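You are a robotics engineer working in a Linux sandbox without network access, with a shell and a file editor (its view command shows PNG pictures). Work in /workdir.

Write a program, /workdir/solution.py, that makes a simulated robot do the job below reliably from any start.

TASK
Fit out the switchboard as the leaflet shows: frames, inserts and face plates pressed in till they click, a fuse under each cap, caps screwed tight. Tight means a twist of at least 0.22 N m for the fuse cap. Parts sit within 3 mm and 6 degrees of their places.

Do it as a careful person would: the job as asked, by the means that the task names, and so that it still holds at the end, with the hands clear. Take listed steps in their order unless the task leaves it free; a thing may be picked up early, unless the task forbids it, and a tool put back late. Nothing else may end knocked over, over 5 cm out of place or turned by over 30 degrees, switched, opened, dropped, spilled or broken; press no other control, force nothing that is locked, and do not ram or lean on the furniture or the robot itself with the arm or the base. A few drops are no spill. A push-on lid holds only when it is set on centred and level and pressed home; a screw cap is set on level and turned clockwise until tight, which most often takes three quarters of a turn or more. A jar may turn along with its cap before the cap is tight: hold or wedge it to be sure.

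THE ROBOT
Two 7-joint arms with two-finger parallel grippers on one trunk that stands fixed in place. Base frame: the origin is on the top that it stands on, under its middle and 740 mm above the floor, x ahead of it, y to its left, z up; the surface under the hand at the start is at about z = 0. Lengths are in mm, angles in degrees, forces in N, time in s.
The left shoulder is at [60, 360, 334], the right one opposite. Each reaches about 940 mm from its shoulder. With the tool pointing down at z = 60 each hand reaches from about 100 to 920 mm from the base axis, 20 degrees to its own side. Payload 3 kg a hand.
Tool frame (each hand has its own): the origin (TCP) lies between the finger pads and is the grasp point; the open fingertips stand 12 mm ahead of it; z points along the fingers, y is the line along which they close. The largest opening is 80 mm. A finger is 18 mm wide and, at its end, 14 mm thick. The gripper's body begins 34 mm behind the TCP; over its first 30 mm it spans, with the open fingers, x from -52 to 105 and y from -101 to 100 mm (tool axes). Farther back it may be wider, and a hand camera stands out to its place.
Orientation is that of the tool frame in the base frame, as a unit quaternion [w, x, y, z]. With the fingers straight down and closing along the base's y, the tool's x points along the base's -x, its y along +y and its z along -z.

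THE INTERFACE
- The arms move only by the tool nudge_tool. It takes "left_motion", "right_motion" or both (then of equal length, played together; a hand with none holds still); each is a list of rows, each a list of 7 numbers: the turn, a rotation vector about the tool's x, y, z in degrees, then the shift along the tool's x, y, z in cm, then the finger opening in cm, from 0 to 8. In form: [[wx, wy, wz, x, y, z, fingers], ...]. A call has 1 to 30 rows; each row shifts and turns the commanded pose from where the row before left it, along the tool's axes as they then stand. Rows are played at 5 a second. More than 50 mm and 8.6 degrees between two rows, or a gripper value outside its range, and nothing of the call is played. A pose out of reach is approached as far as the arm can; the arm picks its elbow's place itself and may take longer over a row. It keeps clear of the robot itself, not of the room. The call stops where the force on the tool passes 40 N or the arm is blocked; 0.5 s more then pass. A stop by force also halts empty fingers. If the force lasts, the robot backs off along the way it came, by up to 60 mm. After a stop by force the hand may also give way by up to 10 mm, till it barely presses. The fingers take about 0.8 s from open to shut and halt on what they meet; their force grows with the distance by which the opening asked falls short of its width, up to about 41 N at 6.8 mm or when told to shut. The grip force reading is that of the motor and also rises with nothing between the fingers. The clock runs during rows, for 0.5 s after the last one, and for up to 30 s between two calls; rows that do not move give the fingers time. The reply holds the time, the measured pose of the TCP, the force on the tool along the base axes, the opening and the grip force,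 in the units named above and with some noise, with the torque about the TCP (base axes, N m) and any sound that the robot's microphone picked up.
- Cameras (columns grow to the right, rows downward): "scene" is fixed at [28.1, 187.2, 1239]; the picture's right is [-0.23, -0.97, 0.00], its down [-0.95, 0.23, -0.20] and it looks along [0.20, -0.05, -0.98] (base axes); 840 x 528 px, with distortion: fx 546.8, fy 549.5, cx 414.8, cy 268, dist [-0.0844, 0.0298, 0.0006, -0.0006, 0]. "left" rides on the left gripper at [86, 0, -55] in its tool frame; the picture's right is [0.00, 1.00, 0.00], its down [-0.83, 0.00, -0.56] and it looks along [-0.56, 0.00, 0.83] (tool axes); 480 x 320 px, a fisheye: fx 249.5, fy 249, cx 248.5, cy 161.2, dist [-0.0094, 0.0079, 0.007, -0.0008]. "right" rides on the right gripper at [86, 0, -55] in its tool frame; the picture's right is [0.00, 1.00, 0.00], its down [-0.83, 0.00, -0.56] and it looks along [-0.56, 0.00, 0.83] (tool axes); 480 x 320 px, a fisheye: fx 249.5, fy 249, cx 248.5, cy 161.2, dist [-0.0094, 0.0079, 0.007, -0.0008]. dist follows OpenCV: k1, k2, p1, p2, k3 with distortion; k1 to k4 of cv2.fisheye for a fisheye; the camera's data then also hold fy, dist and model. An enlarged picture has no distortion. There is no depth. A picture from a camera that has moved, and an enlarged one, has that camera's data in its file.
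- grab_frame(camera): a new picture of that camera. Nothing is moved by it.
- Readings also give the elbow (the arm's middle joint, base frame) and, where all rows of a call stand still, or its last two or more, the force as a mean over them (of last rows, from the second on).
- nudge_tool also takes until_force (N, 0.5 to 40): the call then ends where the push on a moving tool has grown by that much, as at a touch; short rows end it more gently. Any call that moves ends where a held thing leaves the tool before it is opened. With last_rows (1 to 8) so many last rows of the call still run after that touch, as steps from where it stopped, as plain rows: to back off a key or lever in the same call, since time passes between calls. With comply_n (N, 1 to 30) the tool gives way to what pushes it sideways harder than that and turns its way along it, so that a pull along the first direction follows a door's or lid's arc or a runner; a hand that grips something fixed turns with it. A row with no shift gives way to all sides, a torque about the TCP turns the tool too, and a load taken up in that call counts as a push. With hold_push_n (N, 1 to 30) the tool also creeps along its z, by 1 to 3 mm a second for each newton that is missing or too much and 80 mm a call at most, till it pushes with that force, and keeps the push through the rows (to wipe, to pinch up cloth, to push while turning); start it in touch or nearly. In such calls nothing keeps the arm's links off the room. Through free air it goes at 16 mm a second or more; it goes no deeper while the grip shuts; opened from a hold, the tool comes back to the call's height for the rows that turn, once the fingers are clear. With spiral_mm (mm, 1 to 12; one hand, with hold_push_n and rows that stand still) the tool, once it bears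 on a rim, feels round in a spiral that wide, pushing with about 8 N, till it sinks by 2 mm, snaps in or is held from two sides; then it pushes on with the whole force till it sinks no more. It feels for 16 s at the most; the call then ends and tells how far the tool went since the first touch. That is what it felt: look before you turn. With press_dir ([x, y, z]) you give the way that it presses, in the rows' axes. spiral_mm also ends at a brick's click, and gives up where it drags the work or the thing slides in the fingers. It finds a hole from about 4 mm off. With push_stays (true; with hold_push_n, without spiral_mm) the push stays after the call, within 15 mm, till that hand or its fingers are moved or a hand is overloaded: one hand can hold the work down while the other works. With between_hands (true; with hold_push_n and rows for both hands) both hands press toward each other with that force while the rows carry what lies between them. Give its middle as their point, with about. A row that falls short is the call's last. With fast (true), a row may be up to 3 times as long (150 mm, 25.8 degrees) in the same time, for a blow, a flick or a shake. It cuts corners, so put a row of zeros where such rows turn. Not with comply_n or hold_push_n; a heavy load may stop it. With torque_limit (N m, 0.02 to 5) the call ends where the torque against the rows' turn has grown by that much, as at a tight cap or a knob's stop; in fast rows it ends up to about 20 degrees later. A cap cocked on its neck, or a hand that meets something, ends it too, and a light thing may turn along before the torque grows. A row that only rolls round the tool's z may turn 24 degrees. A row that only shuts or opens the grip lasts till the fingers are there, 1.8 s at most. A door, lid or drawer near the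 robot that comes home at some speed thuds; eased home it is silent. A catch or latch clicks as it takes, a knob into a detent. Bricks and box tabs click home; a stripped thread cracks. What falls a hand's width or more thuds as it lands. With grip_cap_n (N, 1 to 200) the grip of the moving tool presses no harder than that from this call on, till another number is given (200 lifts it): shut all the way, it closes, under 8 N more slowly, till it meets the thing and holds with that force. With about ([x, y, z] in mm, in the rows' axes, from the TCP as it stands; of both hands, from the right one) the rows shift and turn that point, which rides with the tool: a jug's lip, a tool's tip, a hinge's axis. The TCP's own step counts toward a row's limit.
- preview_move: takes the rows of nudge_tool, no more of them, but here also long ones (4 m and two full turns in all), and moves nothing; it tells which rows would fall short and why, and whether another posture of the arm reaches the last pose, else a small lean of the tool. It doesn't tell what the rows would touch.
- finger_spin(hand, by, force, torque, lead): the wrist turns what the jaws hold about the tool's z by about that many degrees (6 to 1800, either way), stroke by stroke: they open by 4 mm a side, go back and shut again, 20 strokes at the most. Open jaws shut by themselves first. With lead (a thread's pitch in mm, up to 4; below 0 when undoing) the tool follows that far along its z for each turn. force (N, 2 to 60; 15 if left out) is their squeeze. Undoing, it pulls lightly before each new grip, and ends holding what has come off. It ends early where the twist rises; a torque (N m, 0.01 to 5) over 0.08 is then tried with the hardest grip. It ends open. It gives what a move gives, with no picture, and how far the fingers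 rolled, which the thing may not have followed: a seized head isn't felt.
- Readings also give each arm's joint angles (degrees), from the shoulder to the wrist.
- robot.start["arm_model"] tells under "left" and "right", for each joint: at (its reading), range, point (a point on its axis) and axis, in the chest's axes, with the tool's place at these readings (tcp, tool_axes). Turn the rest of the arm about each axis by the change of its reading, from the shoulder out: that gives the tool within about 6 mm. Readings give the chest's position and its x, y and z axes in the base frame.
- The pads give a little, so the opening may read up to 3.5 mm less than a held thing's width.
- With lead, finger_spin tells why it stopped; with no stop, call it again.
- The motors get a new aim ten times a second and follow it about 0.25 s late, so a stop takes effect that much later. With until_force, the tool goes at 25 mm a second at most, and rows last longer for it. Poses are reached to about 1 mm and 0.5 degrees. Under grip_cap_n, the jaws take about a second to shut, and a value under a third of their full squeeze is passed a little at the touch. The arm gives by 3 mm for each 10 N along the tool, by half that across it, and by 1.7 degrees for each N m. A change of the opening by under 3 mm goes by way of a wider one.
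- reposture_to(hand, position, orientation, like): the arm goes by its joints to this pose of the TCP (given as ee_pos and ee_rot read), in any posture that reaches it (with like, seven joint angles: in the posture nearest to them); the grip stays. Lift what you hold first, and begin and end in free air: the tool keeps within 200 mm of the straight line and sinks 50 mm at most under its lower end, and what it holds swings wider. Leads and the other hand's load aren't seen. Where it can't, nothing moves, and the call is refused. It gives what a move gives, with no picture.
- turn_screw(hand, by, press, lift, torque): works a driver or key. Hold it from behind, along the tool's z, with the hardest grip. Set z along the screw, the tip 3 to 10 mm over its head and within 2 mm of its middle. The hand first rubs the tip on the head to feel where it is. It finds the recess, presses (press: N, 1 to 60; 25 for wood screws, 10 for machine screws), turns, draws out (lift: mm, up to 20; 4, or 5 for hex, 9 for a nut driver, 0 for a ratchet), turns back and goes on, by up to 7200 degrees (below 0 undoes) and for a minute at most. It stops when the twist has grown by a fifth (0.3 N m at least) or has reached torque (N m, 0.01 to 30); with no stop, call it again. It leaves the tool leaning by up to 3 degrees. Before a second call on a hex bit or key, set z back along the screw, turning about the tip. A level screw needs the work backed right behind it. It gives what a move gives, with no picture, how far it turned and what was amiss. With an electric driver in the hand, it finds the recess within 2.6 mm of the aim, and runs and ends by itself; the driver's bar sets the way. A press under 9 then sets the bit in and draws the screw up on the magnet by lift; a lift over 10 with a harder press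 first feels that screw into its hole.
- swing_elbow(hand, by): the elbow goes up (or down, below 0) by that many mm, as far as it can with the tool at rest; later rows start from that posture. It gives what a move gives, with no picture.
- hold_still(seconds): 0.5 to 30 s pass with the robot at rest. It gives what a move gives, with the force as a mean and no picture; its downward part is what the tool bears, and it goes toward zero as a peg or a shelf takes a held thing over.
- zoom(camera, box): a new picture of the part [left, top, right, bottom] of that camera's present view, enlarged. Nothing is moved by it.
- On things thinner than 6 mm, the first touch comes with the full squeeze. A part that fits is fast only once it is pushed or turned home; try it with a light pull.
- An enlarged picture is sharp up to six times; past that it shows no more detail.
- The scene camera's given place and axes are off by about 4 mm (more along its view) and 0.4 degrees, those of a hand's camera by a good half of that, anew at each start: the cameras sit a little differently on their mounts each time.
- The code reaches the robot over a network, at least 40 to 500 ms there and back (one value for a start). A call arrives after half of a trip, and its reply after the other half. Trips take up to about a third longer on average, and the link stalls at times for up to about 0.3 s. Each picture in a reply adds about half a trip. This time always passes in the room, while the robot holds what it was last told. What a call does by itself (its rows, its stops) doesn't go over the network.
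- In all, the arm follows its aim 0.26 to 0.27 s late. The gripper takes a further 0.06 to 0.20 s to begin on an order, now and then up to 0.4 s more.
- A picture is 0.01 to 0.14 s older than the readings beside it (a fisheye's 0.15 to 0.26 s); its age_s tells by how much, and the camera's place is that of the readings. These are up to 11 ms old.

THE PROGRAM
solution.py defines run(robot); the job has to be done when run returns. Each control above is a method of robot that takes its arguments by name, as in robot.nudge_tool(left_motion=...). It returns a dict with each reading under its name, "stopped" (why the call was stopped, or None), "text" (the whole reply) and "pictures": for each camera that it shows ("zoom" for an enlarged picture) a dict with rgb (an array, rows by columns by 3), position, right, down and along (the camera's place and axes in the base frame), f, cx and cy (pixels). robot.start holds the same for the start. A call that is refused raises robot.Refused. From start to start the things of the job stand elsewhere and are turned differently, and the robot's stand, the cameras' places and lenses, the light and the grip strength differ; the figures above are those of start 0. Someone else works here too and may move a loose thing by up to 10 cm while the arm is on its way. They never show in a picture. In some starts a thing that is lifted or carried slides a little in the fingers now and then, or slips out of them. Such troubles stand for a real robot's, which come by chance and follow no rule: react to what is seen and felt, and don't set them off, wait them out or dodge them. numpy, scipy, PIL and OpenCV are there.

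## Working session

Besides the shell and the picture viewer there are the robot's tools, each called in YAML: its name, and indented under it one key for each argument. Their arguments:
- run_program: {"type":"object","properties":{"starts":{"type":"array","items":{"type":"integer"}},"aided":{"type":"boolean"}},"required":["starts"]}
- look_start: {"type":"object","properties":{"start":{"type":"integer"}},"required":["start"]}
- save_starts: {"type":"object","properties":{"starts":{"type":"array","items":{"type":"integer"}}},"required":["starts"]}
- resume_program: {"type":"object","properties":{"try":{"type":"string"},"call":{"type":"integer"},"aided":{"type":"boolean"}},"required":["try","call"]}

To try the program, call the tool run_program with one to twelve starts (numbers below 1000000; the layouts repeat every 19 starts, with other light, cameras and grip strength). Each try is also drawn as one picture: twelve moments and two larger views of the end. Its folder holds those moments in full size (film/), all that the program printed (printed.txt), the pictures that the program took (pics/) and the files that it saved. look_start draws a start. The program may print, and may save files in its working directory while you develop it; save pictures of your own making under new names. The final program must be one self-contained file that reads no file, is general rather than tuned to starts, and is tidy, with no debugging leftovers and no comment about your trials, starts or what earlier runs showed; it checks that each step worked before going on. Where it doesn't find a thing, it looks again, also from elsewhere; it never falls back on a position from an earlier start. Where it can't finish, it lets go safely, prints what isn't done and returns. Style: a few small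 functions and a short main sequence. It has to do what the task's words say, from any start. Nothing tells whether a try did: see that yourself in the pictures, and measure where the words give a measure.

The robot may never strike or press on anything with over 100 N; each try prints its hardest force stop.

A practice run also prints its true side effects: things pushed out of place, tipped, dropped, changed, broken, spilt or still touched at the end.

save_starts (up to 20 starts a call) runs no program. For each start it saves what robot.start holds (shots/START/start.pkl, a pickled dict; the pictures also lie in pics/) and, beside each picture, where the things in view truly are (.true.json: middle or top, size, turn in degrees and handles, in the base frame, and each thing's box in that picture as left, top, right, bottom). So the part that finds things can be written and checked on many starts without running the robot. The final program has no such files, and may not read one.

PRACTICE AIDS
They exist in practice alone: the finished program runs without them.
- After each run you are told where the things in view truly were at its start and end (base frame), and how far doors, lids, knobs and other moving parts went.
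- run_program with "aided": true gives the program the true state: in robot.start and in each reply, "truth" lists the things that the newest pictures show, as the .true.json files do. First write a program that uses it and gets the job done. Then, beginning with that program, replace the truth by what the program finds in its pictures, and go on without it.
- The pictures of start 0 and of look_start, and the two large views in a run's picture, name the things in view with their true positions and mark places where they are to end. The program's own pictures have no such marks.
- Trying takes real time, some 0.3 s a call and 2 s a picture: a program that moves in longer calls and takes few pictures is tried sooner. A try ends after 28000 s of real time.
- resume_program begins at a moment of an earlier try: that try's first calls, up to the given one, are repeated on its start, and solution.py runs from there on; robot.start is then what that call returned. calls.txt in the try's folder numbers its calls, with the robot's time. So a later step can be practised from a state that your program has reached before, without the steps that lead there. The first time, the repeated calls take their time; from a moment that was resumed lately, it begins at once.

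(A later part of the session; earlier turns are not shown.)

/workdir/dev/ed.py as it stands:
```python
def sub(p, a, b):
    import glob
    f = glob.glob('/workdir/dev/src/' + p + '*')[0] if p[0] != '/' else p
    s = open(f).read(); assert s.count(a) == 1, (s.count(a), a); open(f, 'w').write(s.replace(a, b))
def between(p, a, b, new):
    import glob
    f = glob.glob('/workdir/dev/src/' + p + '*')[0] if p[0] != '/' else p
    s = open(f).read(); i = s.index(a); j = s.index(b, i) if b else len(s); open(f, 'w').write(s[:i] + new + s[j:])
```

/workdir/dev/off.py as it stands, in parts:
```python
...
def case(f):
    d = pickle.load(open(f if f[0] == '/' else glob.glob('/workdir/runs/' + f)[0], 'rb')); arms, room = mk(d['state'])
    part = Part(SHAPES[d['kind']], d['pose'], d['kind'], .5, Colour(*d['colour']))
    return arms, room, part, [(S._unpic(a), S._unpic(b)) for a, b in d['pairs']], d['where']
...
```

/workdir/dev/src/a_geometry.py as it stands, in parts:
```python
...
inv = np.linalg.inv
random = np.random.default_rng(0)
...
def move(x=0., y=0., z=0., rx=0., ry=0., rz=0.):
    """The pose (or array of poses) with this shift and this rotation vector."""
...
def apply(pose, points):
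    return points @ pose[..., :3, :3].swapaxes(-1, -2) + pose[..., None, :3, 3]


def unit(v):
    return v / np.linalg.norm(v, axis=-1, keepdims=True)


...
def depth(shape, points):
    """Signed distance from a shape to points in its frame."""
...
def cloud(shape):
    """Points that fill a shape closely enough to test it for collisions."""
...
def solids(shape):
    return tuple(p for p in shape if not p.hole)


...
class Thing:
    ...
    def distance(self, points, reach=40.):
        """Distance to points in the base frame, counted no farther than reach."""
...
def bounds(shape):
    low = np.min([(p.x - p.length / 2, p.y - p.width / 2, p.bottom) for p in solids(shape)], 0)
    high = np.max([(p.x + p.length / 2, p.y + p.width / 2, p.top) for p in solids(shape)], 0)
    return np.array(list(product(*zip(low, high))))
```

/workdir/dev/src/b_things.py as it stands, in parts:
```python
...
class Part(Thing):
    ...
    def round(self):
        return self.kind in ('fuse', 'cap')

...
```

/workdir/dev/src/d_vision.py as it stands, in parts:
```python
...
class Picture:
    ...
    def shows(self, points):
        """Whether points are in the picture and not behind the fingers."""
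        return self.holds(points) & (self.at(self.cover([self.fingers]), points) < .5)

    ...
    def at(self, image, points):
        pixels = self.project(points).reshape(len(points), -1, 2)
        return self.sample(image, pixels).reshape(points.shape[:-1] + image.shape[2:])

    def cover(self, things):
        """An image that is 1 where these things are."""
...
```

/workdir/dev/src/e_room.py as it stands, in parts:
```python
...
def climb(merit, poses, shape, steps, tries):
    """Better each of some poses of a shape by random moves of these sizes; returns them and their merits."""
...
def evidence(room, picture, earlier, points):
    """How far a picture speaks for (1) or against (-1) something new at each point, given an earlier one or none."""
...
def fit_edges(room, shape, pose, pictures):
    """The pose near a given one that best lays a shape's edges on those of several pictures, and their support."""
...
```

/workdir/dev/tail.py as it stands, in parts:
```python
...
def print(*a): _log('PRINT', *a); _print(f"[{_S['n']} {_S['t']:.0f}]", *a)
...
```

run_program:
  starts: [41,42,43,45,47,49]
  aided: true

```text
start 41: the program ran to its end; ended at 651 s after 292 calls; force stops 0; side effects: none; picture: runs/039_start41/film.png
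truly, at the start (base frame, mm): cartridge fuse middle [429.0, -231.0, 18.0], turned 2.0 degrees; cartridge fuse middle [340.0, -136.0, 18.0], turned -106.0 degrees; black mounting frame middle [-17.0, 507.0, 7.0], turned 166.0 degrees; socket insert middle [103.0, 36.0, 13.0], turned -15.0 degrees; socket insert middle [139.0, 147.0, 13.0], turned -131.0 degrees; socket insert middle [461.0, 98.0, 13.0], turned 39.0 degrees; face plate middle [464.0, 481.0, 5.0], turned -99.0 degrees; grey mounting frame middle [245.0, 668.0, 7.0], turned 5.0 degrees; switch insert middle [356.0, -43.0, 13.0], turned -111.0 degrees; pilot lamp middle [176.0, 230.0, 13.0], turned -46.0 degrees; switch insert middle [234.0, -46.0, 13.0], turned -166.0 degrees; face plate middle [290.0, 848.0, 5.0], turned 61.0 degrees; green mounting frame middle [201.0, 521.0, 7.0], turned -73.0 degrees; blank insert middle [439.0, 323.0, 13.0], turned 54.0 degrees; bell push middle [190.0, 34.0, 13.0], turned 2.0 degrees; blank insert middle [351.0, -219.0, 13.0], turned -9.0 degrees
truly, at the end (base frame, mm): cartridge fuse middle [429.0, -231.0, 18.0], turned 2.0 degrees; cartridge fuse middle [340.0, -136.0, 18.0], turned -106.0 degrees; black mounting frame middle [290.0, 378.0, 51.0], turned 90.0 degrees; socket insert middle [103.0, 36.0, 13.0], turned -15.0 degrees; socket insert middle [168.0, 289.0, 13.0], turned 175.0 degrees; socket insert middle [461.0, 98.0, 13.0], turned 39.0 degrees; face plate middle [464.0, 481.0, 5.0], turned -99.0 degrees; grey mounting frame middle [245.0, 668.0, 7.0], turned 5.0 degrees; switch insert middle [356.0, -43.0, 13.0], turned -111.0 degrees; pilot lamp middle [173.0, 227.0, 13.0], turned -45.0 degrees; switch insert middle [234.0, -46.0, 13.0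], turned -166.0 degrees; face plate middle [290.0, 848.0, 5.0], turned 61.0 degrees; green mounting frame middle [201.0, 521.0, 7.0], turned -73.0 degrees; blank insert middle [439.0, 323.0, 13.0], turned 54.0 degrees; bell push middle [190.0, 34.0, 13.0], turned 2.0 degrees; blank insert middle [351.0, -219.0, 13.0], turned -9.0 degrees
[77 166] the left arm fell short of a pose; trying again
[79 171] the black frame slipped out of the fingers; trying again
[140 283] the socket slipped out of the fingers; trying again
[157 319] the socket cannot be reached; trying again
[176 368] the socket cannot be reached; trying again
[195 414] the socket cannot be reached; trying again
[214 464] the socket cannot be reached; trying again
[233 509] the socket cannot be reached; trying again
[252 555] the socket cannot be reached; trying again
[271 602] the socket cannot be reached; trying again
[290 651] the socket cannot be reached; trying again
[290 651] too many tries; trying again
[290 651] too many tries; trying again
[290 651] too many tries; trying again
[290 651] too many tries; trying again
[290 651] too many tries; trying again
[290 651] too many tries; trying again
[290 651] too many tries; trying again
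[290 651] too many tries; trying again
[290 651] too many tries; trying again
[290 651] too many tries; trying again
[290 651] too many tries; trying again
[290 651] GAVE UP the socket could not be fitted
[290 651] Stopped: the socket could not be fitted. Not fitted: socket, socket, socket, plate, fuse, cap.
fitted 1 calls 290 sim 650.9 real 682 cpu 209 rss 523

start 42: the program ran to its end; ended at 672 s after 353 calls; force stops 0; side effects: none; picture: runs/039_start42/film.png
truly, at the start (base frame, mm): cartridge fuse middle [451.0, -87.0, 18.0], turned -139.0 degrees; cartridge fuse middle [454.0, -18.0, 18.0], turned 71.0 degrees; black mounting frame middle [341.0, 191.0, 7.0], turned -157.0 degrees; socket insert middle [423.0, -537.0, 13.0], turned -77.0 degrees; socket insert middle [485.0, -249.0, 13.0], turned -140.0 degrees; face plate middle [527.0, 130.0, 5.0], turned -83.0 degrees; grey mounting frame middle [238.0, 385.0, 7.0], turned -130.0 degrees; switch insert middle [368.0, -631.0, 13.0], turned -129.0 degrees; pilot lamp middle [249.0, -311.0, 13.0], turned -164.0 degrees; switch insert middle [301.0, -628.0, 13.0], turned -46.0 degrees; face plate middle [465.0, 231.0, 5.0], turned -90.0 degrees; green mounting frame middle [162.0, 197.0, 7.0], turned 23.0 degrees; blank insert middle [570.0, -549.0, 13.0], turned -102.0 degrees; bell push middle [152.0, -479.0, 13.0], turned -123.0 degrees; blank insert middle [512.0, -137.0, 13.0], turned 39.0 degrees; face plate middle [570.0, 366.0, 5.0], turned 132.0 degrees
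truly, at the end (base frame, mm): cartridge fuse middle [451.0, -87.0, 18.0], turned -139.0 degrees; cartridge fuse middle [454.0, -18.0, 18.0], turned 71.0 degrees; black mounting frame middle [340.0, 28.0, 51.0], turned -90.0 degrees; socket insert middle [423.0, -537.0, 13.0], turned -77.0 degrees; socket insert middle [321.0, -56.0, 26.0], turned 86.0 degrees; socket insert middle [364.0, 28.0, 52.0], turned -90.0 degrees; face plate middle [527.0, 130.0, 5.0], turned -83.0 degrees; grey mounting frame middle [238.0, 385.0, 7.0], turned -130.0 degrees; switch insert middle [368.0, -631.0, 13.0], turned -129.0 degrees; pilot lamp middle [249.0, -311.0, 13.0], turned -164.0 degrees; switch insert middle [301.0, -628.0, 13.0], turned -46.0 degrees; face plate middle [465.0, 231.0, 5.0], turned -90.0 degrees; green mounting frame middle [162.0, 197.0, 7.0], turned 23.0 degrees; blank insert middle [570.0, -549.0, 13.0], turned -102.0 degrees; bell push middle [152.0, -479.0, 13.0], turned -123.0 degrees; blank insert middle [512.0, -137.0, 13.0], turned 39.0 degrees
[78 148] the black frame slipped out of the fingers; trying again
[151 267] the socket slipped out of the fingers; trying again
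[231 408] the socket slipped out of the fingers; trying again
[251 443] the socket cannot be reached; trying again
[268 479] the socket cannot be reached; trying again
[285 517] the socket cannot be reached; trying again
[302 554] the socket cannot be reached; trying again
[319 593] the socket cannot be reached; trying again
[336 633] the socket cannot be reached; trying again
[353 672] the socket cannot be reached; trying again
[353 672] too many tries; trying again
[353 672] too many tries; trying again
[353 672] too many tries; trying again
[353 672] too many tries; trying again
[353 672] too many tries; trying again
[353 672] too many tries; trying again
[353 672] too many tries; trying again
[353 672] too many tries; trying again
[353 672] too many tries; trying again
[353 672] too many tries; trying again
[353 672] too many tries; trying again
[353 672] GAVE UP the socket could not be fitted
[353 672] Stopped: the socket could not be fitted. Not fitted: socket, socket, plate, fuse, cap.
fitted 2 calls 353 sim 671.6 real 678 cpu 199 rss 540

start 43: the program ran to its end; ended at 2090 s after 975 calls; force stops 0; side effects: none; picture: runs/039_start43/film.png
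truly, at the start (base frame, mm): cartridge fuse middle [458.0, 65.0, 18.0], turned 111.0 degrees; cartridge fuse middle [276.0, 14.0, 18.0], turned -81.0 degrees; black mounting frame middle [108.0, 544.0, 7.0], turned 99.0 degrees; socket insert middle [493.0, -155.0, 13.0], turned 121.0 degrees; socket insert middle [113.0, 104.0, 13.0], turned -48.0 degrees; socket insert middle [319.0, -230.0, 13.0], turned 166.0 degrees; face plate middle [490.0, 234.0, 5.0], turned -171.0 degrees; grey mounting frame middle [182.0, 683.0, 7.0], turned -37.0 degrees; switch insert middle [413.0, -160.0, 13.0], turned -128.0 degrees; pilot lamp middle [403.0, -23.0, 13.0], turned -121.0 degrees; switch insert middle [526.0, 12.0, 13.0], turned -156.0 degrees; face plate middle [438.0, 548.0, 5.0], turned -84.0 degrees; green mounting frame middle [280.0, 498.0, 7.0], turned -25.0 degrees; blank insert middle [173.0, -276.0, 13.0], turned -26.0 degrees; bell push middle [502.0, -241.0, 13.0], turned -165.0 degrees; blank insert middle [585.0, -135.0, 13.0], turned 122.0 degrees
truly, at the end (base frame, mm): cartridge fuse middle [564.0, -325.0, 18.0], turned -77.0 degrees; cartridge fuse middle [276.0, 14.0, 18.0], turned -81.0 degrees; black mounting frame middle [340.0, 328.0, 51.0], turned -90.0 degrees; socket insert middle [316.0, 328.0, 52.0], turned -90.0 degrees; face plate middle [340.0, 328.0, 57.0], turned 90.0 degrees; grey mounting frame middle [182.0, 683.0, 7.0], turned -37.0 degrees; switch insert middle [413.0, -160.0, 13.0], turned -128.0 degrees; pilot lamp middle [404.0, -23.0, 13.0], turned -123.0 degrees; switch insert middle [526.0, 12.0, 13.0], turned -156.0 degrees; face plate middle [438.0, 548.0, 5.0], turned -84.0 degrees; green mounting frame middle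 [280.0, 498.0, 7.0], turned -25.0 degrees; blank insert middle [173.0, -276.0, 13.0], turned -26.0 degrees; bell push middle [502.0, -241.0, 13.0], turned -165.0 degrees; blank insert middle [585.0, -135.0, 13.0], turned 122.0 degrees; face plate middle [432.0, 727.0, 5.0], turned -29.0 degrees; fuse cap middle [199.0, -180.0, 15.0], turned -75.0 degrees
[79 169] the black frame slipped out of the fingers; trying again
[142 289] the socket slipped out of the fingers; trying again
[167 340] the socket is not where it was seen; trying again
[234 466] the socket slipped out of the fingers; trying again
[320 621] the socket slipped out of the fingers; trying again
[454 872] the plate slipped out of the fingers; trying again
[518 996] the fuse slipped out of the fingers; trying again
[544 1055] the fuse is not between the fingers; trying again
[569 1107] the fuse is not between the fingers; trying again
[817 1661] the fuse is not where it was seen; trying again
[906 1879] the fuse cannot be reached; trying again
[921 1935] the fuse cannot be reached; trying again
[956 2033] the fuse cannot be reached; trying again
[971 2090] the fuse cannot be reached; trying again
[971 2090] too many tries; trying again
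[971 2090] too many tries; trying again
[971 2090] too many tries; trying again
[971 2090] too many tries; trying again
[971 2090] too many tries; trying again
[971 2090] too many tries; trying again
[971 2090] too many tries; trying again
[971 2090] too many tries; trying again
[971 2090] too many tries; trying again
[971 2090] too many tries; trying again
[971 2090] too many tries; trying again
[971 2090] GAVE UP the fuse could not be fitted
[971 2090] Stopped: the fuse could not be fitted. Not fitted: fuse, cap.
fitted 5 calls 971 sim 2089.5 real 2143 cpu 1011 rss 898

start 45: the program ran to its end; ended at 1711 s after 777 calls; force stops 0; side effects: none; picture: runs/039_start45/film.png
truly, at the start (base frame, mm): cartridge fuse middle [228.0, -250.0, 18.0], turned 108.0 degrees; cartridge fuse middle [433.0, -160.0, 18.0], turned 66.0 degrees; black mounting frame middle [327.0, 153.0, 7.0], turned -72.0 degrees; socket insert middle [622.0, -325.0, 13.0], turned 58.0 degrees; socket insert middle [478.0, -97.0, 13.0], turned 141.0 degrees; socket insert middle [215.0, -400.0, 13.0], turned 138.0 degrees; face plate middle [495.0, 60.0, 5.0], turned 6.0 degrees; grey mounting frame middle [314.0, 264.0, 7.0], turned -73.0 degrees; switch insert middle [253.0, -606.0, 13.0], turned -9.0 degrees; pilot lamp middle [496.0, -541.0, 13.0], turned -77.0 degrees; face plate middle [477.0, 270.0, 5.0], turned -112.0 degrees; green mounting frame middle [113.0, 50.0, 7.0], turned 9.0 degrees; blank insert middle [436.0, -508.0, 13.0], turned -9.0 degrees; bell push middle [307.0, -422.0, 13.0], turned -41.0 degrees; blank insert middle [563.0, -469.0, 13.0], turned 86.0 degrees; face plate middle [543.0, 454.0, 5.0], turned 171.0 degrees
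truly, at the end (base frame, mm): cartridge fuse middle [378.0, -236.0, 42.0], turned 99.0 degrees; cartridge fuse middle [433.0, -160.0, 18.0], turned 65.0 degrees; black mounting frame middle [340.0, 28.0, 51.0], turned -90.0 degrees; socket insert middle [340.0, 28.0, 52.0], turned 90.0 degrees; socket insert middle [364.0, 28.0, 52.0], turned 90.0 degrees; socket insert middle [316.0, 28.0, 52.0], turned -90.0 degrees; face plate middle [340.0, 28.0, 57.0], turned 90.0 degrees; grey mounting frame middle [314.0, 264.0, 7.0], turned -73.0 degrees; switch insert middle [253.0, -606.0, 13.0], turned -9.0 degrees; pilot lamp middle [496.0, -541.0, 13.0], turned -77.0 degrees; switch insert middle [119.0, -474.0, 13.0], turned -142.0 degrees; face plate middle [440.0, -695.0, 5.0], turned -180.0 degrees; green mounting frame middle [113.0, 50.0, 7.0], turned 9.0 degrees; blank insert middle [436.0, -508.0, 13.0], turned -9.0 degrees; bell push middle [307.0, -422.0, 13.0], turned -41.0 degrees; blank insert middle [563.0, -469.0, 13.0], turned 86.0 degrees
[77 152] the black frame slipped out of the fingers; trying again
[102 205] something is in the way of the right hand; trying again
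[130 268] the black frame is not between the fingers; trying again
[206 402] the socket slipped out of the fingers; trying again
[283 545] the socket slipped out of the fingers; trying again
[350 665] the socket slipped out of the fingers; trying again
[447 838] this plate does not fit; trying again
[467 872] the plate slipped out of the fingers; trying again
[539 1023] the fuse slipped out of the fingers; trying again
[658 1261] the fuse cannot be reached; trying again
[669 1314] the fuse cannot be reached; trying again
[694 1394] the fuse cannot be reached; trying again
[709 1455] the fuse cannot be reached; trying again
[734 1534] the fuse cannot be reached; trying again
[747 1589] the fuse cannot be reached; trying again
[762 1650] the fuse cannot be reached; trying again
[777 1711] the fuse cannot be reached; trying again
[777 1711] too many tries; trying again
[777 1711] too many tries; trying again
[777 1711] too many tries; trying again
[777 1711] too many tries; trying again
[777 1711] too many tries; trying again
[777 1711] too many tries; trying again
[777 1711] too many tries; trying again
[777 1711] too many tries; trying again
[777 1711] too many tries; trying again
[777 1711] too many tries; trying again
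[777 1711] too many tries; trying again
[777 1711] GAVE UP the fuse could not be fitted
[777 1711] Stopped: the fuse could not be fitted. Not fitted: fuse, cap.
fitted 5 calls 777 sim 1710.6 real 1992 cpu 1010 rss 900

start 47: the program ran to its end; ended at 826 s after 414 calls; force stops 0; side effects: none; picture: runs/039_start47/film.png
truly, at the start (base frame, mm): cartridge fuse middle [470.0, -163.0, 18.0], turned 37.0 degrees; cartridge fuse middle [471.0, -254.0, 18.0], turned -7.0 degrees; black mounting frame middle [348.0, 78.0, 7.0], turned -69.0 degrees; socket insert middle [245.0, -453.0, 13.0], turned -107.0 degrees; socket insert middle [181.0, -573.0, 13.0], turned -59.0 degrees; socket insert middle [461.0, -603.0, 13.0], turned 102.0 degrees; face plate middle [497.0, -40.0, 5.0], turned -176.0 degrees; grey mounting frame middle [163.0, 5.0, 7.0], turned -24.0 degrees; switch insert middle [224.0, -248.0, 13.0], turned 144.0 degrees; pilot lamp middle [186.0, -151.0, 13.0], turned 128.0 degrees; switch insert middle [624.0, -553.0, 13.0], turned -179.0 degrees; face plate middle [535.0, 132.0, 5.0], turned 123.0 degrees; green mounting frame middle [105.0, 219.0, 7.0], turned -42.0 degrees; blank insert middle [255.0, -681.0, 13.0], turned -66.0 degrees; bell push middle [163.0, -236.0, 13.0], turned -90.0 degrees; blank insert middle [391.0, -713.0, 13.0], turned 170.0 degrees
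truly, at the end (base frame, mm): cartridge fuse middle [470.0, -163.0, 18.0], turned 37.0 degrees; cartridge fuse middle [471.0, -254.0, 18.0], turned -7.0 degrees; black mounting frame middle [340.0, -72.0, 51.0], turned -90.0 degrees; socket insert middle [321.0, -800.0, 13.0], turned 180.0 degrees; socket insert middle [364.0, -72.0, 52.0], turned 90.0 degrees; socket insert middle [510.0, -480.0, 11.0], turned -92.0 degrees; face plate middle [497.0, -40.0, 5.0], turned -176.0 degrees; grey mounting frame middle [163.0, 5.0, 7.0], turned -24.0 degrees; switch insert middle [224.0, -248.0, 13.0], turned 144.0 degrees; pilot lamp middle [186.0, -151.0, 13.0], turned 128.0 degrees; switch insert middle [624.0, -553.0, 13.0], turned -179.0 degrees; face plate middle [535.0, 132.0, 5.0], turned 123.0 degrees; green mounting frame middle [105.0, 219.0, 7.0], turned -42.0 degrees; blank insert middle [255.0, -681.0, 13.0], turned -66.0 degrees; bell push middle [163.0, -236.0, 13.0], turned -90.0 degrees; blank insert middle [391.0, -713.0, 13.0], turned 170.0 degrees
[80 154] the black frame slipped out of the fingers; trying again
[158 303] the socket slipped out of the fingers; trying again
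[250 471] the socket slipped out of the fingers; trying again
[267 502] the socket cannot be reached; trying again
[288 548] the socket cannot be reached; trying again
[309 599] the socket cannot be reached; trying again
[330 645] the socket cannot be reached; trying again
[351 692] the socket cannot be reached; trying again
[372 736] the socket cannot be reached; trying again
[393 780] the socket cannot be reached; trying again
[414 826] the socket cannot be reached; trying again
[414 826] too many tries; trying again
[414 826] too many tries; trying again
[414 826] too many tries; trying again
[414 826] too many tries; trying again
[414 826] too many tries; trying again
[414 826] too many tries; trying again
[414 826] too many tries; trying again
[414 826] too many tries; trying again
[414 826] too many tries; trying again
[414 826] too many tries; trying again
[414 826] too many tries; trying again
[414 826] GAVE UP the socket could not be fitted
[414 826] Stopped: the socket could not be fitted. Not fitted: socket, socket, plate, fuse, cap.
fitted 2 calls 414 sim 825.9 real 732 cpu 202 rss 526

start 49: the program ran to its end; ended at 2158 s after 895 calls; force stops 0; side effects: board fuse is still touched; picture: runs/039_start49/film.png
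truly, at the start (base frame, mm): cartridge fuse middle [493.0, 204.0, 18.0], turned 68.0 degrees; cartridge fuse middle [525.0, 49.0, 18.0], turned -177.0 degrees; black mounting frame middle [114.0, 491.0, 7.0], turned -180.0 degrees; socket insert middle [445.0, 231.0, 13.0], turned -128.0 degrees; socket insert middle [454.0, -140.0, 13.0], turned 126.0 degrees; socket insert middle [526.0, -201.0, 13.0], turned -53.0 degrees; face plate middle [471.0, 441.0, 5.0], turned -89.0 degrees; grey mounting frame middle [234.0, 707.0, 7.0], turned -110.0 degrees; switch insert middle [184.0, -255.0, 13.0], turned 10.0 degrees; pilot lamp middle [164.0, 110.0, 13.0], turned -112.0 degrees; switch insert middle [268.0, -26.0, 13.0], turned -53.0 degrees; face plate middle [493.0, 549.0, 5.0], turned -107.0 degrees; green mounting frame middle [276.0, 482.0, 7.0], turned 104.0 degrees; blank insert middle [286.0, -130.0, 13.0], turned -143.0 degrees; bell push middle [101.0, -12.0, 13.0], turned 82.0 degrees; blank insert middle [397.0, -110.0, 13.0], turned -102.0 degrees
truly, at the end (base frame, mm): cartridge fuse middle [493.0, 204.0, 18.0], turned 68.0 degrees; cartridge fuse middle [567.0, -178.0, 61.0], turned 2.0 degrees; black mounting frame middle [340.0, 328.0, 51.0], turned -90.0 degrees; socket insert middle [364.0, 328.0, 52.0], turned -90.0 degrees; socket insert middle [316.0, 328.0, 52.0], turned -90.0 degrees; socket insert middle [340.0, 328.0, 52.0], turned 90.0 degrees; face plate middle [340.0, 328.0, 57.0], turned -90.0 degrees; grey mounting frame middle [234.0, 707.0, 7.0], turned -110.0 degrees; switch insert middle [184.0, -255.0, 13.0], turned 10.0 degrees; pilot lamp middle [164.0, 110.0, 13.0], turned -112.0 degrees; switch insert middle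 [268.0, -26.0, 13.0], turned -53.0 degrees; face plate middle [441.0, -239.0, 5.0], turned -180.0 degrees; green mounting frame middle [276.0, 482.0, 7.0], turned 104.0 degrees; blank insert middle [286.0, -130.0, 13.0], turned -143.0 degrees; bell push middle [101.0, -12.0, 13.0], turned 82.0 degrees; blank insert middle [397.0, -110.0, 13.0], turned -102.0 degrees
[74 178] no clear way for the left arm; trying again
[78 220] the black frame slipped out of the fingers; trying again
[96 305] the black frame is not between the fingers; trying again
[169 486] the socket slipped out of the fingers; trying again
[342 870] the socket slipped out of the fingers; trying again
[426 1043] the socket slipped out of the fingers; trying again
[512 1221] the plate slipped out of the fingers; trying again
[636 1522] the fuse slipped out of the fingers; trying again
[664 1594] the fuse is not between the fingers; trying again
[696 1671] the fuse is not between the fingers; trying again
[726 1748] the fuse is not between the fingers; trying again
[752 1818] the fuse is not between the fingers; trying again
[784 1895] the fuse is not between the fingers; trying again
[895 2158] too many tries; trying again
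[895 2158] too many tries; trying again
[895 2158] too many tries; trying again
[895 2158] too many tries; trying again
[895 2158] too many tries; trying again
[895 2158] too many tries; trying again
[895 2158] too many tries; trying again
[895 2158] too many tries; trying again
[895 2158] too many tries; trying again
[895 2158] too many tries; trying again
[895 2158] too many tries; trying again
[895 2158] GAVE UP the fuse could not be fitted
[895 2158] Stopped: the fuse could not be fitted. Not fitted: fuse, cap.
fitted 5 calls 895 sim 2157.5 real 1767 cpu 602 rss 898
```

```bash
cd /workdir; sed -i "s/^def print(\*a): _log('PRINT', \*a); _print.*/def print(*a): _log('PRINT', *a)/" dev/tail.py; X='  look|measure|colour|nudge_|repost|seat|found|route'; for s in 41 42 47; do echo == $s; dev/log 039_start$s 60 275 "$X" | grep -v "too many" | cut -c1-170 | head -34; done
```

```text
== 41
64 grasp left cost 38 w 56 68 STAGE z [-0.14 -0.59 -0.79] hover 55 [-116. -0. 14. 169. -20. 48. -6.] cpu 8.8
77 PRINT the left arm fell short of a pose; trying again
77 INJECT [478.5 -144.1 68.4]
79 PRINT the black frame slipped out of the fingers; trying again
80 RECOVER black frame [478.8 -111.4 39. -3.2 -3. -90.1]
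89 rough 479 -111 3 (array([477., -109., 9.]), 0.52)
97 locate 477 -109 (array([478., -109., 7.]), 'tilt 1') cpu 7 [('black mo', [479.0, -108.0, 7.0], 0)]
97 recovered [478.1 -108.9 0.5 -1.1 -0.7 90.2] middle [477.97 -108.84 7.46]
97 grasp right cost 10 w 28.3 34 ready z [0.02 -0. -1.] hover 55 [32. 19. -1. 140. -2. 20. 32.] cpu 0.9
116 STEP socket (24.5, 86, 39) rss 406
128 grasp right cost 11 w 45 57 ready z [-0. -0. -1.] hover 55 [36. 29. 42. 132. -38. 31. -30.] cpu 0.3
138 INJECT [198.3 225.4 92.]
140 PRINT the socket slipped out of the fingers; trying again
141 RECOVER socket [197.8 225.2 67.5 0.3 0.6 148.5]
149 rough 289 245 3 (array([165., 290., 17.]), 0.32)
157 locate 165 290 (array([167., 289., 13.]), 'tilt 178') cpu 4 [('socket i', [168.0, 289.0, 13.0], 180)]
157 recovered [166.4 288.5 25.1 -132.2 -121.4 -2.7] middle [166.58 288.89 12.56]
157 NO grasp socket [166.37 288.54 25.05 -132.16 -121.38 -2.74] [np.float64(25.938264864804246), np.float64(1.8344209365853066)]
157 PRINT the socket cannot be reached; trying again
158 RECOVER socket [166.4 288.5 25.1 -132.2 -121.4 -2.7]
167 rough 167 289 3 (array([166., 289., 15.]), 0.39)
176 locate 166 289 (array([167., 289., 12.]), 'tilt 176') cpu 4 [('socket i', [168.0, 289.0, 13.0], 180)]
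176 recovered [166.4 288.7 24.2 -119.3 129.6 1.] middle [166.91 289.39 11.7]
176 NO grasp socket [166.4 288.71 24.18 -119.33 129.6 1.01] [np.float64(25.937424004624738), np.float64(1.818626457321589)]
176 PRINT the socket cannot be reached; trying again
177 RECOVER socket [166.4 288.7 24.2 -119.3 129.6 1.]
186 rough 167 289 3 (array([166., 289., 14.]), 0.38)
195 locate 166 289 (array([167., 288., 12.]), 'tilt 180') cpu 4 [('socket i', [168.0, 289.0, 13.0], 180)]
195 recovered [166.5 287.8 24.4 122.2 -132.1 0.] middle [166.54 287.79 11.87]
195 NO grasp socket [166.54 287.79 24.37 122.22 -132.14 0.01] [np.float64(25.942700613906005), np.float64(1.81675725784524)]
195 PRINT the socket cannot be reached; trying again
196 RECOVER socket [166.5 287.8 24.4 122.2 -132.1 0.]
205 rough 167 288 3 (array([166., 288., 14.]), 0.36)
214 locate 166 288 (array([167., 289., 12.]), 'tilt 177') cpu 3 [('socket i', [168.0, 289.0, 13.0], 180)]
== 42
66 grasp left cost 4 w 28.3 34 ready z [0. -0. -1.] hover 55 [22. 4. 7. 167. -3. 9. -124.] cpu 0.6
76 INJECT [349.7 74. 98.]
78 PRINT the black frame slipped out of the fingers; trying again
79 RECOVER black frame [349.8 74.4 84.3 0.1 0.1 161.3]
87 rough 340 -105 3 []
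97 rough 350 74 3 (array([360., 113., 16.]), 0.47)
104 locate 360 113 (array([361., 113., 12.]), 'tilt 10') cpu 5 [('black mo', [361.0, 114.0, 13.0], 10)]
104 recovered [360.7 111.9 5.5 -9.9 -1.6 -14.7] middle [360.71 113.09 12.42]
104 grasp left cost 5 w 28.3 34 ready z [0.01 -0.17 -0.98] hover 55 [1. 10. 38. 161. 18. 4. -84.] cpu 0.3
122 STEP socket (24.5, 86, 39) rss 529
134 grasp left cost 3 w 45 57 ready z [0. 0. -1.] hover 55 [52. 53. 4. 75. -4. 52. 8.] cpu 0.7
149 INJECT [365.4 28. 80.5]
151 PRINT the socket slipped out of the fingers; trying again
152 RECOVER socket [365.3 28. 56.6 0.2 0.2 -179.9]
163 rough 340 -105 3 (array([366., 27., 54.]), 0.67)
171 locate 366 27 (array([364., 27., 53.]), 'tilt 1') cpu 5 [('black mo', [340.0, 28.0, 51.0], 0), ('socket i', [364.0, 28.0, 53.0], 0)]
171 recovered [364.4 27.3 40.1 -0.4 -0.5 -0.2] middle [364.26 27.37 52.63]
171 grasp left cost 8 w 45 57 ready z [0.01 -0.01 -1.] hover 55 [38. 6. 9. 147. -2. 26. -131.] cpu 0.1
188 STEP socket (0, 86, 39) rss 540
201 grasp left cost 26 w 45 57 STAGE z [0. -0.38 -0.92] hover 55 [71. 28. 6. 132. -51. -3. 37.] cpu 6.6
218 set down [160.9 -140.9 -0. 0.1 0.1 89.7] 
220 grasp left cost 3 w 45 57 ready z [0. -0. -1.] hover 55 [52. 23. 25. 134. -21. 27. 4.] cpu 0.1
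229 INJECT [292.5 -37.5 102.7]
231 PRINT the socket slipped out of the fingers; trying again
232 RECOVER socket [292.6 -37.3 78. -0.5 -2. 148.2]
243 rough 340 -105 3 (array([325., -54., 30.]), 0.64)
251 locate 325 -54 (array([321., -56., 26.]), 'tilt 81') cpu 5 [('socket i', [321.0, -56.0, 26.0], 83)]
251 recovered [309.1 -55.7 24.3 3. 81.1 -2.6] middle [321.44 -56.45 26.27]
251 NO grasp socket [309.12 -55.66 24.35 3.01 81.1 -2.62] [np.float64(1.2385008123228596), np.float64(3.692196161315424)]
251 PRINT the socket cannot be reached; trying again
252 RECOVER socket [309.1 -55.7 24.3 3. 81.1 -2.6]
260 rough 340 -105 3 (array([324., -55., 32.]), 0.64)
268 locate 324 -55 (array([320., -57., 26.]), 'tilt 85') cpu 5 [('socket i', [321.0, -56.0, 26.0], 83)]
268 recovered [308. -55.9 25.1 119.9 -3.6 131.4] middle [320.43 -56.54 26.26]
== 47
66 grasp right cost 3 w 28.3 34 ready z [-0. -0. -1.] hover 55 [51. 23. 5. 132. -5. 25. -52.] cpu 0.1
78 INJECT [338.8 -71.9 85.]
80 PRINT the black frame slipped out of the fingers; trying again
81 RECOVER black frame [338.7 -72. 65.6 0.3 0. 0.5]
91 rough 339 -204 3 (array([333., -72., 56.]), 0.64)
99 locate 333 -72 (array([336., -72., 59.]), 'tilt 0') cpu 8 [('black mo', [338.0, -72.0, 58.0], 0)]
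99 recovered [336. -72.2 52.1 0.2 0.2 -179.9] middle [335.97 -72.21 59.12]
99 grasp left cost 3 w 28.3 34 ready z [0. 0. -1.] hover 55 [53. 15. 5. 135. -3. 30. -30.] cpu 1.1
117 STEP socket (24.5, 86, 39) rss 526
129 grasp right cost 22 w 45 57 STAGE z [-0.48 0.14 -0.87] hover 55 [-16. -4. -8. 170. -6. 44. -2.] cpu 6.5
144 set down [321.2 -798.9 0.1 0.2 -0.1 90.] 
146 grasp right cost 20 w 45 57 ready z [-0. 0. -1.] hover 27.5 [-21. 20. -55. 162. -112. -17. 7.] cpu 2.6
156 INJECT [286.2 -563.8 51.4]
158 PRINT the socket slipped out of the fingers; trying again
159 RECOVER socket [287. -566.9 27.2 -6.7 -2.4 27.]
168 rough 286 -566 3 (array([317., -565., 14.]), 0.52)
176 locate 317 -565 (array([320., -566., 12.]), 'tilt 84') cpu 4 [('socket i', [320.0, -566.0, 11.0], 83)]
176 recovered [308.4 -571. 10.4 -106.6 -23.5 -117.7] middle [319.6 -565.67 11.64]
176 grasp right cost 40 w 45 57 STAGE z [-0.37 -0.17 -0.91] hover 55 [-13. 5. -18. 157. -31. 37. -29.] cpu 0.5
192 set down [206.5 -800.2 2.9 -18.3 -18.2 -88.8] UNSURE
192 RECOVER socket [206.5 -800.2 2.9 -18.3 -18.2 -88.8]
198 rough 207 -795 3 (array([205., -800., 18.]), 0.66)
204 locate 205 -800 (array([206., -801., 13.]), 'tilt 1') cpu 3 [('socket i', [206.0, -802.0, 13.0], 0)]
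204 recovered [206. -801.2 0.6 -0.2 -0.8 89.] middle [205.83 -801.29 13.12]
204 grasp right cost 4 w 45 57 ready z [0.01 0.01 -1.] hover 55 [-57. 16. -14. 144. 12. 22. 10.] cpu 0.1
228 touch socket 0.2 clicked
228 STEP socket (0, 86, 39) rss 526
239 grasp right cost 3 w 45 57 ready z [-0. 0. -1.] hover 55 [-26. 16. -5. 143. 4. 21. -47.] cpu 0.1
248 INJECT [504.6 -409.9 93.7]
250 PRINT the socket slipped out of the fingers; trying again
251 RECOVER socket [505.2 -410.1 69.4 0.8 -0.2 65.]
259 rough 505 -410 3 (array([507., -480., 19.]), 0.53)
267 locate 507 -480 (array([510., -479., 12.]), 'tilt 85') cpu 4 [('socket i', [510.0, -480.0, 11.0], 83)]
267 recovered [522.3 -479. 10.9 0.2 -85.2 -2.] middle [509.87 -478.73 11.93]
```

```bash
cd /workdir; X='  look|measure|colour|nudge_|repost|seat|found|route|RECOVER|recovered|too many'; dev/log 039_start43 505 921 "$X" | cut -c1-150 | sed 's/array//g; s/np.float64//g' | head -48;  echo; dev/log 039_start45 530 700 "$X" | cut -c1-150 | sed 's/array//g; s/np.float64//g'; echo;  dev/log 039_start49 630 900 "$X" | cut -c1-150 | sed 's/array//g; s/np.float64//g' | head -32
```

```text
506 grasp left cost 2 w 12 24 ready z [0. -0. -1.] hover 55 [29. 17. 7. 138. -5. 25. -140.] cpu 5.9
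516 INJECT [420.6 62.1 103.4]
518 PRINT the fuse slipped out of the fingers; trying again
528 rough 340 197 3 (([442., 62., 6.]), 0.28)
535 locate 442 62 (([441., 63., 5.]), 'tilt 90') cpu 3 [('cartridg', [441.0, 62.0, 6.0], 90)]
535 grasp right cost 53 w 12 18 STAGE z [0.26 0.23 -0.94] hover 55 [56. 24. -8. 139. -6. -3. -122.] cpu 6.0
544 PRINT the fuse is not between the fingers; trying again
553 rough 340 197 3 (([441., 62., 7.]), 0.25)
560 locate 441 62 (([441., 63., 5.]), 'tilt 91') cpu 4 [('cartridg', [441.0, 62.0, 6.0], 90)]
560 grasp right cost 35 w 12 24 STAGE z [-0.63 0.05 -0.78] hover 55 [28. 42. 13. 96. 18. 72. 28.] cpu 4.4
569 PRINT the fuse is not between the fingers; trying again
578 rough 340 197 3 (([437., 73., 6.]), 0.41)
585 locate 437 73 (([441., 73., 5.]), 'tilt 91') cpu 3 [('cartridg', [441.0, 72.0, 6.0], 90)]
585 grasp right cost 42 w 12 24 STAGE z [-0.62 -0.08 -0.78] hover 55 [33. 48. 11. 87. 14. 79. 38.] cpu 5.7
602 set down [564.4 -325.6 0.5 7.3 12.6 -119.4] UNSURE
616 rough 564 -329 3 (([682., -440., 93.]), 0.35)
626 locate 682 -440 None cpu 3 []
637 locate 711 -458 None cpu 2 []
646 rough 364 -329 3 (([505., -479., 53.]), 0.3)
655 locate 505 -479 None cpu 3 []
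665 locate 466 -457 None cpu 3 []
675 rough 564 -529 3 (([715., -496., 92.]), 0.27)
685 locate 715 -496 None cpu 3 []
696 locate 565 -497 None cpu 3 []
707 rough 564 -129 3 []
712 rough 764 -329 2 (([830., -294., 14.]), 0.94)
717 locate 830 -294 None cpu 2 []
723 locate 830 -192 None cpu 2 []
730 rough 364 -529 3 []
737 rough 364 -129 3 []
742 rough 764 -529 2 (([830., -479., 14.]), 0.94)
747 locate 830 -479 None cpu 2 []
753 locate 830 -409 None cpu 2 []
758 rough 764 -129 2 (([830., -86., 13.]), 0.94)
763 locate 830 -86 None cpu 2 []
769 locate 830 -134 None cpu 2 []
779 rough 340 197 3 []
789 rough 164 -329 3 (([268., -483., 32.]), 0.5)
798 locate 268 -483 None cpu 3 []
809 locate 159 -483 (([188., -442., 94.]), 'tilt 26') cpu 2 []
809 grasp right cost 59 w 12 24 STAGE z [-0.65 0.1 -0.75] hover 27.5 [37. -46. -74. 170. -45. 86. 25.] cpu 25.3
817 PRINT the fuse is not where it was seen; trying again
825 rough 188 -442 3 (([234., -497., 43.]), 0.17)
832 locate 234 -497 None cpu 3 []
839 locate 157 -497 None cpu 3 []
846 rough -12 -442 3 (([-89., -484., 6.]), 0.95)
853 locate -89 -484 None cpu 4 []
861 locate -92 -493 None cpu 4 []

537 INJECT [380.2 -235.2 84.6]
539 PRINT the fuse slipped out of the fingers; trying again
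549 rough 341 -104 3 (([293., 47., 32.]), 0.32)
556 locate 293 47 None cpu 3 [('socket i', [316.0, 28.0, 52.0], 0)]
563 locate 386 18 None cpu 2 [('socket i', [364.0, 28.0, 52.0], 0)]
570 rough 380 -236 3 []
577 rough 180 -236 3 []
585 rough 380 -436 3 []
593 rough 380 -36 3 []
604 rough 580 -236 3 []
612 rough 180 -436 3 []
623 rough 180 -36 3 []
636 rough 580 -436 3 []
646 rough 580 -36 3 []
653 rough -20 -236 2 (([-90., -225., 6.]), 0.96)
658 locate -90 -225 (([-90., -212., 13.]), 'tilt 97') cpu 2 []
658 NO grasp fuse [-90.92 -229.89 14.84 -54.56 -100.97 -90.27] [(3.238118944372581), (2.4082230762480465)]
658 PRINT the fuse cannot be reached; trying again
664 rough -90 -212 2 (([-92., -228., 6.]), 0.75)
669 locate -92 -228 (([-94., -242., 6.]), 'tilt 90') cpu 3 []
669 NO grasp fuse [-94.03 -260.18 5.79 -31.2 110.32 109.65] [(3.238118944372581), (2.4314586999268126)]
669 PRINT the fuse cannot be reached; trying again
677 rough -94 -242 2 (([-93., -195., 6.]), 0.81)
684 locate -93 -195 None cpu 2 []
694 locate -93 -113 (([-96., -136., 7.]), 'tilt 89') cpu 2 []
694 NO grasp fuse [-96.05 -118.04 6.31 86.29 26.31 -26.46] [(3.238118944372581), (2.427402008450718)]
694 PRINT the fuse cannot be reached; trying again

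634 INJECT [378.8 64.3 114.6]
636 PRINT the fuse slipped out of the fingers; trying again
647 rough 341 196 3 (([468., 44., 10.]), 0.22)
655 locate 468 44 (([466., 43., 6.]), 'tilt 89') cpu 3 [('cartridg', [466.0, 43.0, 6.0], 90)]
655 grasp right cost 40 w 12 24 STAGE z [-0.48 0.09 -0.87] hover 55 [25. 38. 14. 103. 15. 61. 26.] cpu 6.5
664 PRINT the fuse is not between the fingers; trying again
677 rough 465 43 3 (([466., 45., 7.]), 0.38)
686 locate 466 45 (([465., 46., 7.]), 'tilt 89') cpu 4 [('cartridg', [465.0, 45.0, 6.0], 90)]
686 grasp right cost 46 w 12 24 STAGE z [-0.47 -0.31 -0.83] hover 55 [40. 49. 5. 81. 2. 84. 46.] cpu 8.8
696 PRINT the fuse is not between the fingers; trying again
709 rough 464 45 3 (([469., 43., 7.]), 0.44)
718 locate 469 43 (([465., 44., 6.]), 'tilt 88') cpu 4 [('cartridg', [465.0, 43.0, 6.0], 90)]
718 grasp right cost 45 w 12 24 STAGE z [0.35 0.12 -0.93] hover 55 [73. 27. -26. 137. -8. 0. -122.] cpu 8.0
726 PRINT the fuse is not between the fingers; trying again
735 rough 465 44 3 (([463., 46., 8.]), 0.37)
742 locate 463 46 (([464., 46., 6.]), 'tilt 88') cpu 4 [('cartridg', [465.0, 46.0, 6.0], 90)]
742 grasp right cost 47 w 12 24 STAGE z [-0.48 0.09 -0.87] hover 55 [27. 38. 12. 103. 16. 61. 24.] cpu 11.5
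752 PRINT the fuse is not between the fingers; trying again
765 rough 464 45 3 (([465., 61., 8.]), 0.46)
774 locate 465 61 (([463., 61., 6.]), 'tilt 91') cpu 3 [('cartridg', [464.0, 61.0, 6.0], 90)]
774 grasp right cost 49 w 12 24 STAGE z [-0.5 -0.19 -0.84] hover 55 [37. 47. 7. 84. 7. 79. 40.] cpu 7.7
784 PRINT the fuse is not between the fingers; trying again
797 rough 463 61 3 (([464., 59., 7.]), 0.46)
806 locate 464 59 (([463., 59., 7.]), 'tilt 88') cpu 3 [('cartridg', [463.0, 59.0, 6.0], 90)]
806 grasp right cost 51 w 12 24 STAGE z [-0.09 -0.11 -0.99] hover 55 [46. 34. -1. 110. -1. 45. 44.] cpu 6.7
825 set down [572.4 -160. 3.2 -34.7 -34.7 -85.1] UNSURE
836 rough 572 -148 3 (([571., -137., 8.]), 0.34)
847 locate 571 -137 (([572., -139., 6.]), 'tilt 90') cpu 4 [('cartridg', [571.0, -139.0, 6.0], 90)]
847 grasp right cost 42 w 12 24 STAGE z [-0.05 -0.38 -0.92] hover 55 [41. 34. -12. 112. -14. 50. -53.] cpu 7.8
864 set down [568.4 -199.7 2.2 -9.6 36.1 146.2] UNSURE
875 rough 568 -191 3 (([568., -180., 8.]), 0.41)
886 locate 568 -180 (([568., -178., 6.]), 'tilt 89') cpu 3 [('cartridg', [567.0, -178.0, 6.0], 90)]
```

```bash
cd /workdir; dev/log 039_start49 655 664;  dev/log 039_start43 535 544; dev/log 039_start43 560 602 'look|rough|locate|RECOV'; grep -n "" runs/039_start49/calls.txt | sed -n '660,666p' | cut -c1-200; ls runs/039_start49/pics | sed -n '1,3p'; ls runs/039_start49/pics | wc -l
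```

```text
655 locate 468 44 (array([466., 43., 6.]), 'tilt 89') cpu 3 [('cartridg', [466.0, 43.0, 6.0], 90)]
655 recovered [448.3 43.3 5.9 -105.8 34.4 -107.9] middle [466.09 43.22 6.17]
655 grasp right cost 40 w 12 24 STAGE z [-0.48 0.09 -0.87] hover 55 [25. 38. 14. 103. 15. 61. 26.] cpu 6.5
659 measure fuse [-1.07 -0.45 -0. 0. 0. 0.03] sup 0.65
661 nudge_ r until_=5 [481.4, 42.2, 24.3] F [0.5, 0.2, -0.6] w 24.7 
664 PRINT the fuse is not between the fingers; trying again
535 locate 442 62 (array([441., 63., 5.]), 'tilt 90') cpu 3 [('cartridg', [441.0, 62.0, 6.0], 90)]
535 recovered [459.1 62.7 4.7 68.1 -70.5 -68.9] middle [441.28 62.9 4.71]
535 grasp right cost 53 w 12 18 STAGE z [0.26 0.23 -0.94] hover 55 [56. 24. -8. 139. -6. -3. -122.] cpu 6.0
539 measure fuse [0.14 -1.15 0. -0. -0. -0.39] sup 0.80
541 nudge_ r until_=5 [428.3, 60.4, 28.1] F [1.0, 0.8, -0.1] w 17.7 
544 PRINT the fuse is not between the fingers; trying again
560 recovered [422.9 62.5 5.5 -109.3 33.1 -107.] middle [440.71 62.53 5.16]
560 grasp right cost 35 w 12 24 STAGE z [-0.63 0.05 -0.78] hover 55 [28. 42. 13. 96. 18. 72. 28.] cpu 4.4
564 measure fuse [-0.58 -0.27 0. -0. 0. -0.58] sup 0.70
566 nudge_ r until_=5 [456.7, 62.1, 27.8] F [-0.1, -0.3, -0.3] w 24.0 
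569 PRINT the fuse is not between the fingers; trying again
585 recovered [423. 73.2 5.2 -28.2 87.7 -28.6] middle [440.79 73.07 4.95]
585 grasp right cost 42 w 12 24 STAGE z [-0.62 -0.08 -0.78] hover 55 [33. 48. 11. 87. 14. 79. 38.] cpu 5.7
588 measure fuse [-0.51 -0.79 0. -0. -0. 0.23] sup 0.70
590 nudge_ r until_=5 [457.4, 72.9, 21.0] F [-0.5, -0.4, 0.4] w 24.0 
593 route right 30 NONE cpu 6.5 [32.5 47. 10.6 87.4 13.4 79.5 38.3] [80.1 51.14 -62.51 129.44 10.68 40.15 103.] [-0.6 -20.1 0.6 100.2 0.1 84.7 -0.1] fuse
593 route right 150 4 cpu 8.7 [32.5 47. 10.6 87.4 13.4 79.5 38.3] [80.1 51.14 -62.51 129.44 10.68 40.15 103.] [-0.6 -20.1 0.6 100.2 0.1 84.7 -0.1] fuse
597 measure fuse [-0.78 -0.18 0. -0.01 0. 0.09] sup 0.67
599 nudge_ r until_=4 [562.2, -318.3, 43.8] F [0.5, -0.5, -0.6] w 10.8 
600 nudge_ r until_=3 [563.1, -318.1, 37.9] F [0.6, 0.2, 0.6] w 10.8 row 7: F changed by as much as was
602 set down [564.4 -325.6 0.5 7.3 12.6 -119.4] UNSURE
660:660 1586.5 s reposture_to
661:661 1589.5 s nudge_tool
662:662 1590.6 s reposture_to
663:663 1592.1 s nudge_tool
664:664 1594.1 s nudge_tool
665:665 1595.6 s nudge_tool
666:666 1599.2 s reposture_to
000_left.json
000_left.png
000_right.json
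394
```

```bash
cd /workdir; PYTHONPATH=dev python - <<'EOF'
from ed import *
between('e', 'def evidence(', 'def fit_edges(', '''def evidence(room, picture, earlier, points):
    """A picture's vote for (1) or against (-1) something new at each point, and its weight; given an earlier one or none."""
    new, weight = 1, 1 - picture.at(picture.cover(room), points)
    if earlier:
        low, high = (earlier.at(f(earlier.shade, np.ones((3, 3))), points) for f in (cv2.erode, cv2.dilate))
        now, shown = picture.at(picture.shade, points), earlier.shows(points)
        change = (np.linalg.norm(now - now.clip(low, high), axis=-1) / 14 - .6).clip(-.4, 1)
        new, weight = np.where(shown, change, 1), np.maximum(weight, shown)
    bare = picture.at(np.maximum(picture.table, picture.blue), points)
    return np.array([new * weight * (1 - bare) - bare, np.maximum(weight, bare)]) * picture.shows(points)


def rough_poses(room, shape, pairs, x, y, reach):
    """Poses in which a shape rests on the room and just fills the space where pictures show something new; with merits."""
    corner, step = np.array([x - reach, y - reach, -6]), 3. if reach > 90 else 2.
    grid = corner + np.moveaxis(np.mgrid[:2 * reach:step, :2 * reach:step, :120:step], 0, -1)
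    lookup = lambda volume, points, order=1: map_coordinates(volume, np.moveaxis(points - corner, -1, 0) / step, order=order, mode='nearest')
    clear = np.min([grid[..., 2], *(thing.distance(grid, 6.) for thing in room)], 0)
    votes = 0
    for picture, earlier in pairs:
        way = unit(picture.pose[:3, 3] - grid)
        unhidden = np.all([lookup(clear, grid + k * way, 0) > -1 for k in np.geomspace(1, 60, 14)], 0)
        votes = votes + gaussian_filter(evidence(room, picture, earlier, grid) * unhidden, (0, .5, .5, .5))
    new = (votes[0] / (votes[1] + 1)).clip(0)
    odds = (new - .25).clip(0) ** 2 * ((grid[..., :2] > room.table[0] + 30) & (grid[..., :2] < room.table[1] - 30)).all(-1)
    if odds.sum() < .1:
        return []
    box = bounds(shape)[[0, -1]]
    points = random.uniform(box[0] - 9, box[1] + 9, (9000, 3))
    body = np.vstack([points[depth(shape, points) < 0][:60], random.permutation(cloud(shape))[:60]])
    shell = points[abs(depth(solids(shape), points) - 7) < 2][:50]

    def merit(poses):
        points = apply(poses, body)
        vote, weight = (lookup(volume, points).mean(1) for volume in votes)
        gap = lookup(clear, points).min(1)
        return (vote / (weight + 1) - lookup(new, apply(poses, shell)).mean(1)
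                - np.maximum(-gap, gap - 3).clip(0) / 20 - abs(points[..., 2].mean(1)) / 600)

    size = np.ptp(box, axis=0).max()
    lean = random.choice([0, 0, 90 if size < 60 else 0, 180], 400)
    starts = grid.reshape(-1, 3)[random.choice(odds.size, 400, p=odds.ravel() / odds.sum())]
    poses = move(*starts.T, rz=random.uniform(0, 360, 400)) @ move(rx=lean) @ move(rz=random.choice([0, 90], 400))
    poses, merits = climb(merit, poses @ move(*-box.mean(0)), shape, np.geomspace(size / 6, .6, 40), 6)
    return [(poses[k], merits[k]) for k in np.argsort(-merits) if merits[k] > .05]


''')
EOF
dev/build; cat > /tmp/t6.py <<'EOF'
from off import *
NAME = dict(frame='black mou', insert='socket', plate='face', fuse='cartri', cap='xx')
fs = sorted(glob.glob('/workdir/runs/' + sys.argv[1]))
skip = set()
for f in fs[int(sys.argv[2])::2]:
    arms, room, part, pairs, where = case(f)
    key = (f[:-14], tuple(np.round(np.array(where[:2]) / 15)))
    if key in skip: continue
    skip.add(key)
    truth = [q for p, _ in pairs for q in p.raw[0]['truth'] or [] if q['name'].startswith(NAME[part.kind])]
    t = time.time(); pm = rough_poses(room, part.shape, pairs, *where)
    out = f'{f[23:25]}/{f[26]}{f[-7:-4]} {part.kind[:4]} '
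    if not pm: print(out, '-'); continue
    def err(p):
        c = Thing(part.shape, p).middle; q = min(truth, key=lambda q: np.linalg.norm(c - q['centre']), default=None)
        tilt = np.degrees(np.arccos(p[2, 2].clip(-1, 1)))
        return 'FALSE' if q is None or np.linalg.norm(c - q['centre']) > 25 else 'e%.0f/%.0f' % (np.linalg.norm(c - q['centre']), tilt - q.get('tilt', 0))
    out += 'm%.2f %s' % (pm[0][1], err(pm[0][0]))
    if 'locate' in f:
        found, tried = [], []
        for pose, merit in pm:
            alike = lambda other: abs(depth(part.shape, apply(inv(other) @ pose, cloud(part.shape)))).max() < 3 and other[:3, 2] @ pose[:3, 2] > 0
            if len(tried) < 16 and not any(map(alike, tried)):
                tried.append(pose); found.append((*fit_edges(room, part.shape, pose, [a for a, b in pairs]), merit))
        p, s, m = max(found, key=lambda f: f[1] + f[2] / 3); out += ' -> s%.2f m%.2f %s' % (s, m, err(p))
    print(out, flush=True)
EOF
dev/py /tmp/t6.py '039*/locate*' 0 > /tmp/o0 & dev/py /tmp/t6.py '039*/locate*' 1 > /tmp/o1; wait; sort /tmp/o0 /tmp/o1 | paste - - | column -t -s$'\t'
```

```text
1686 solution.pybash: column: command not found
```

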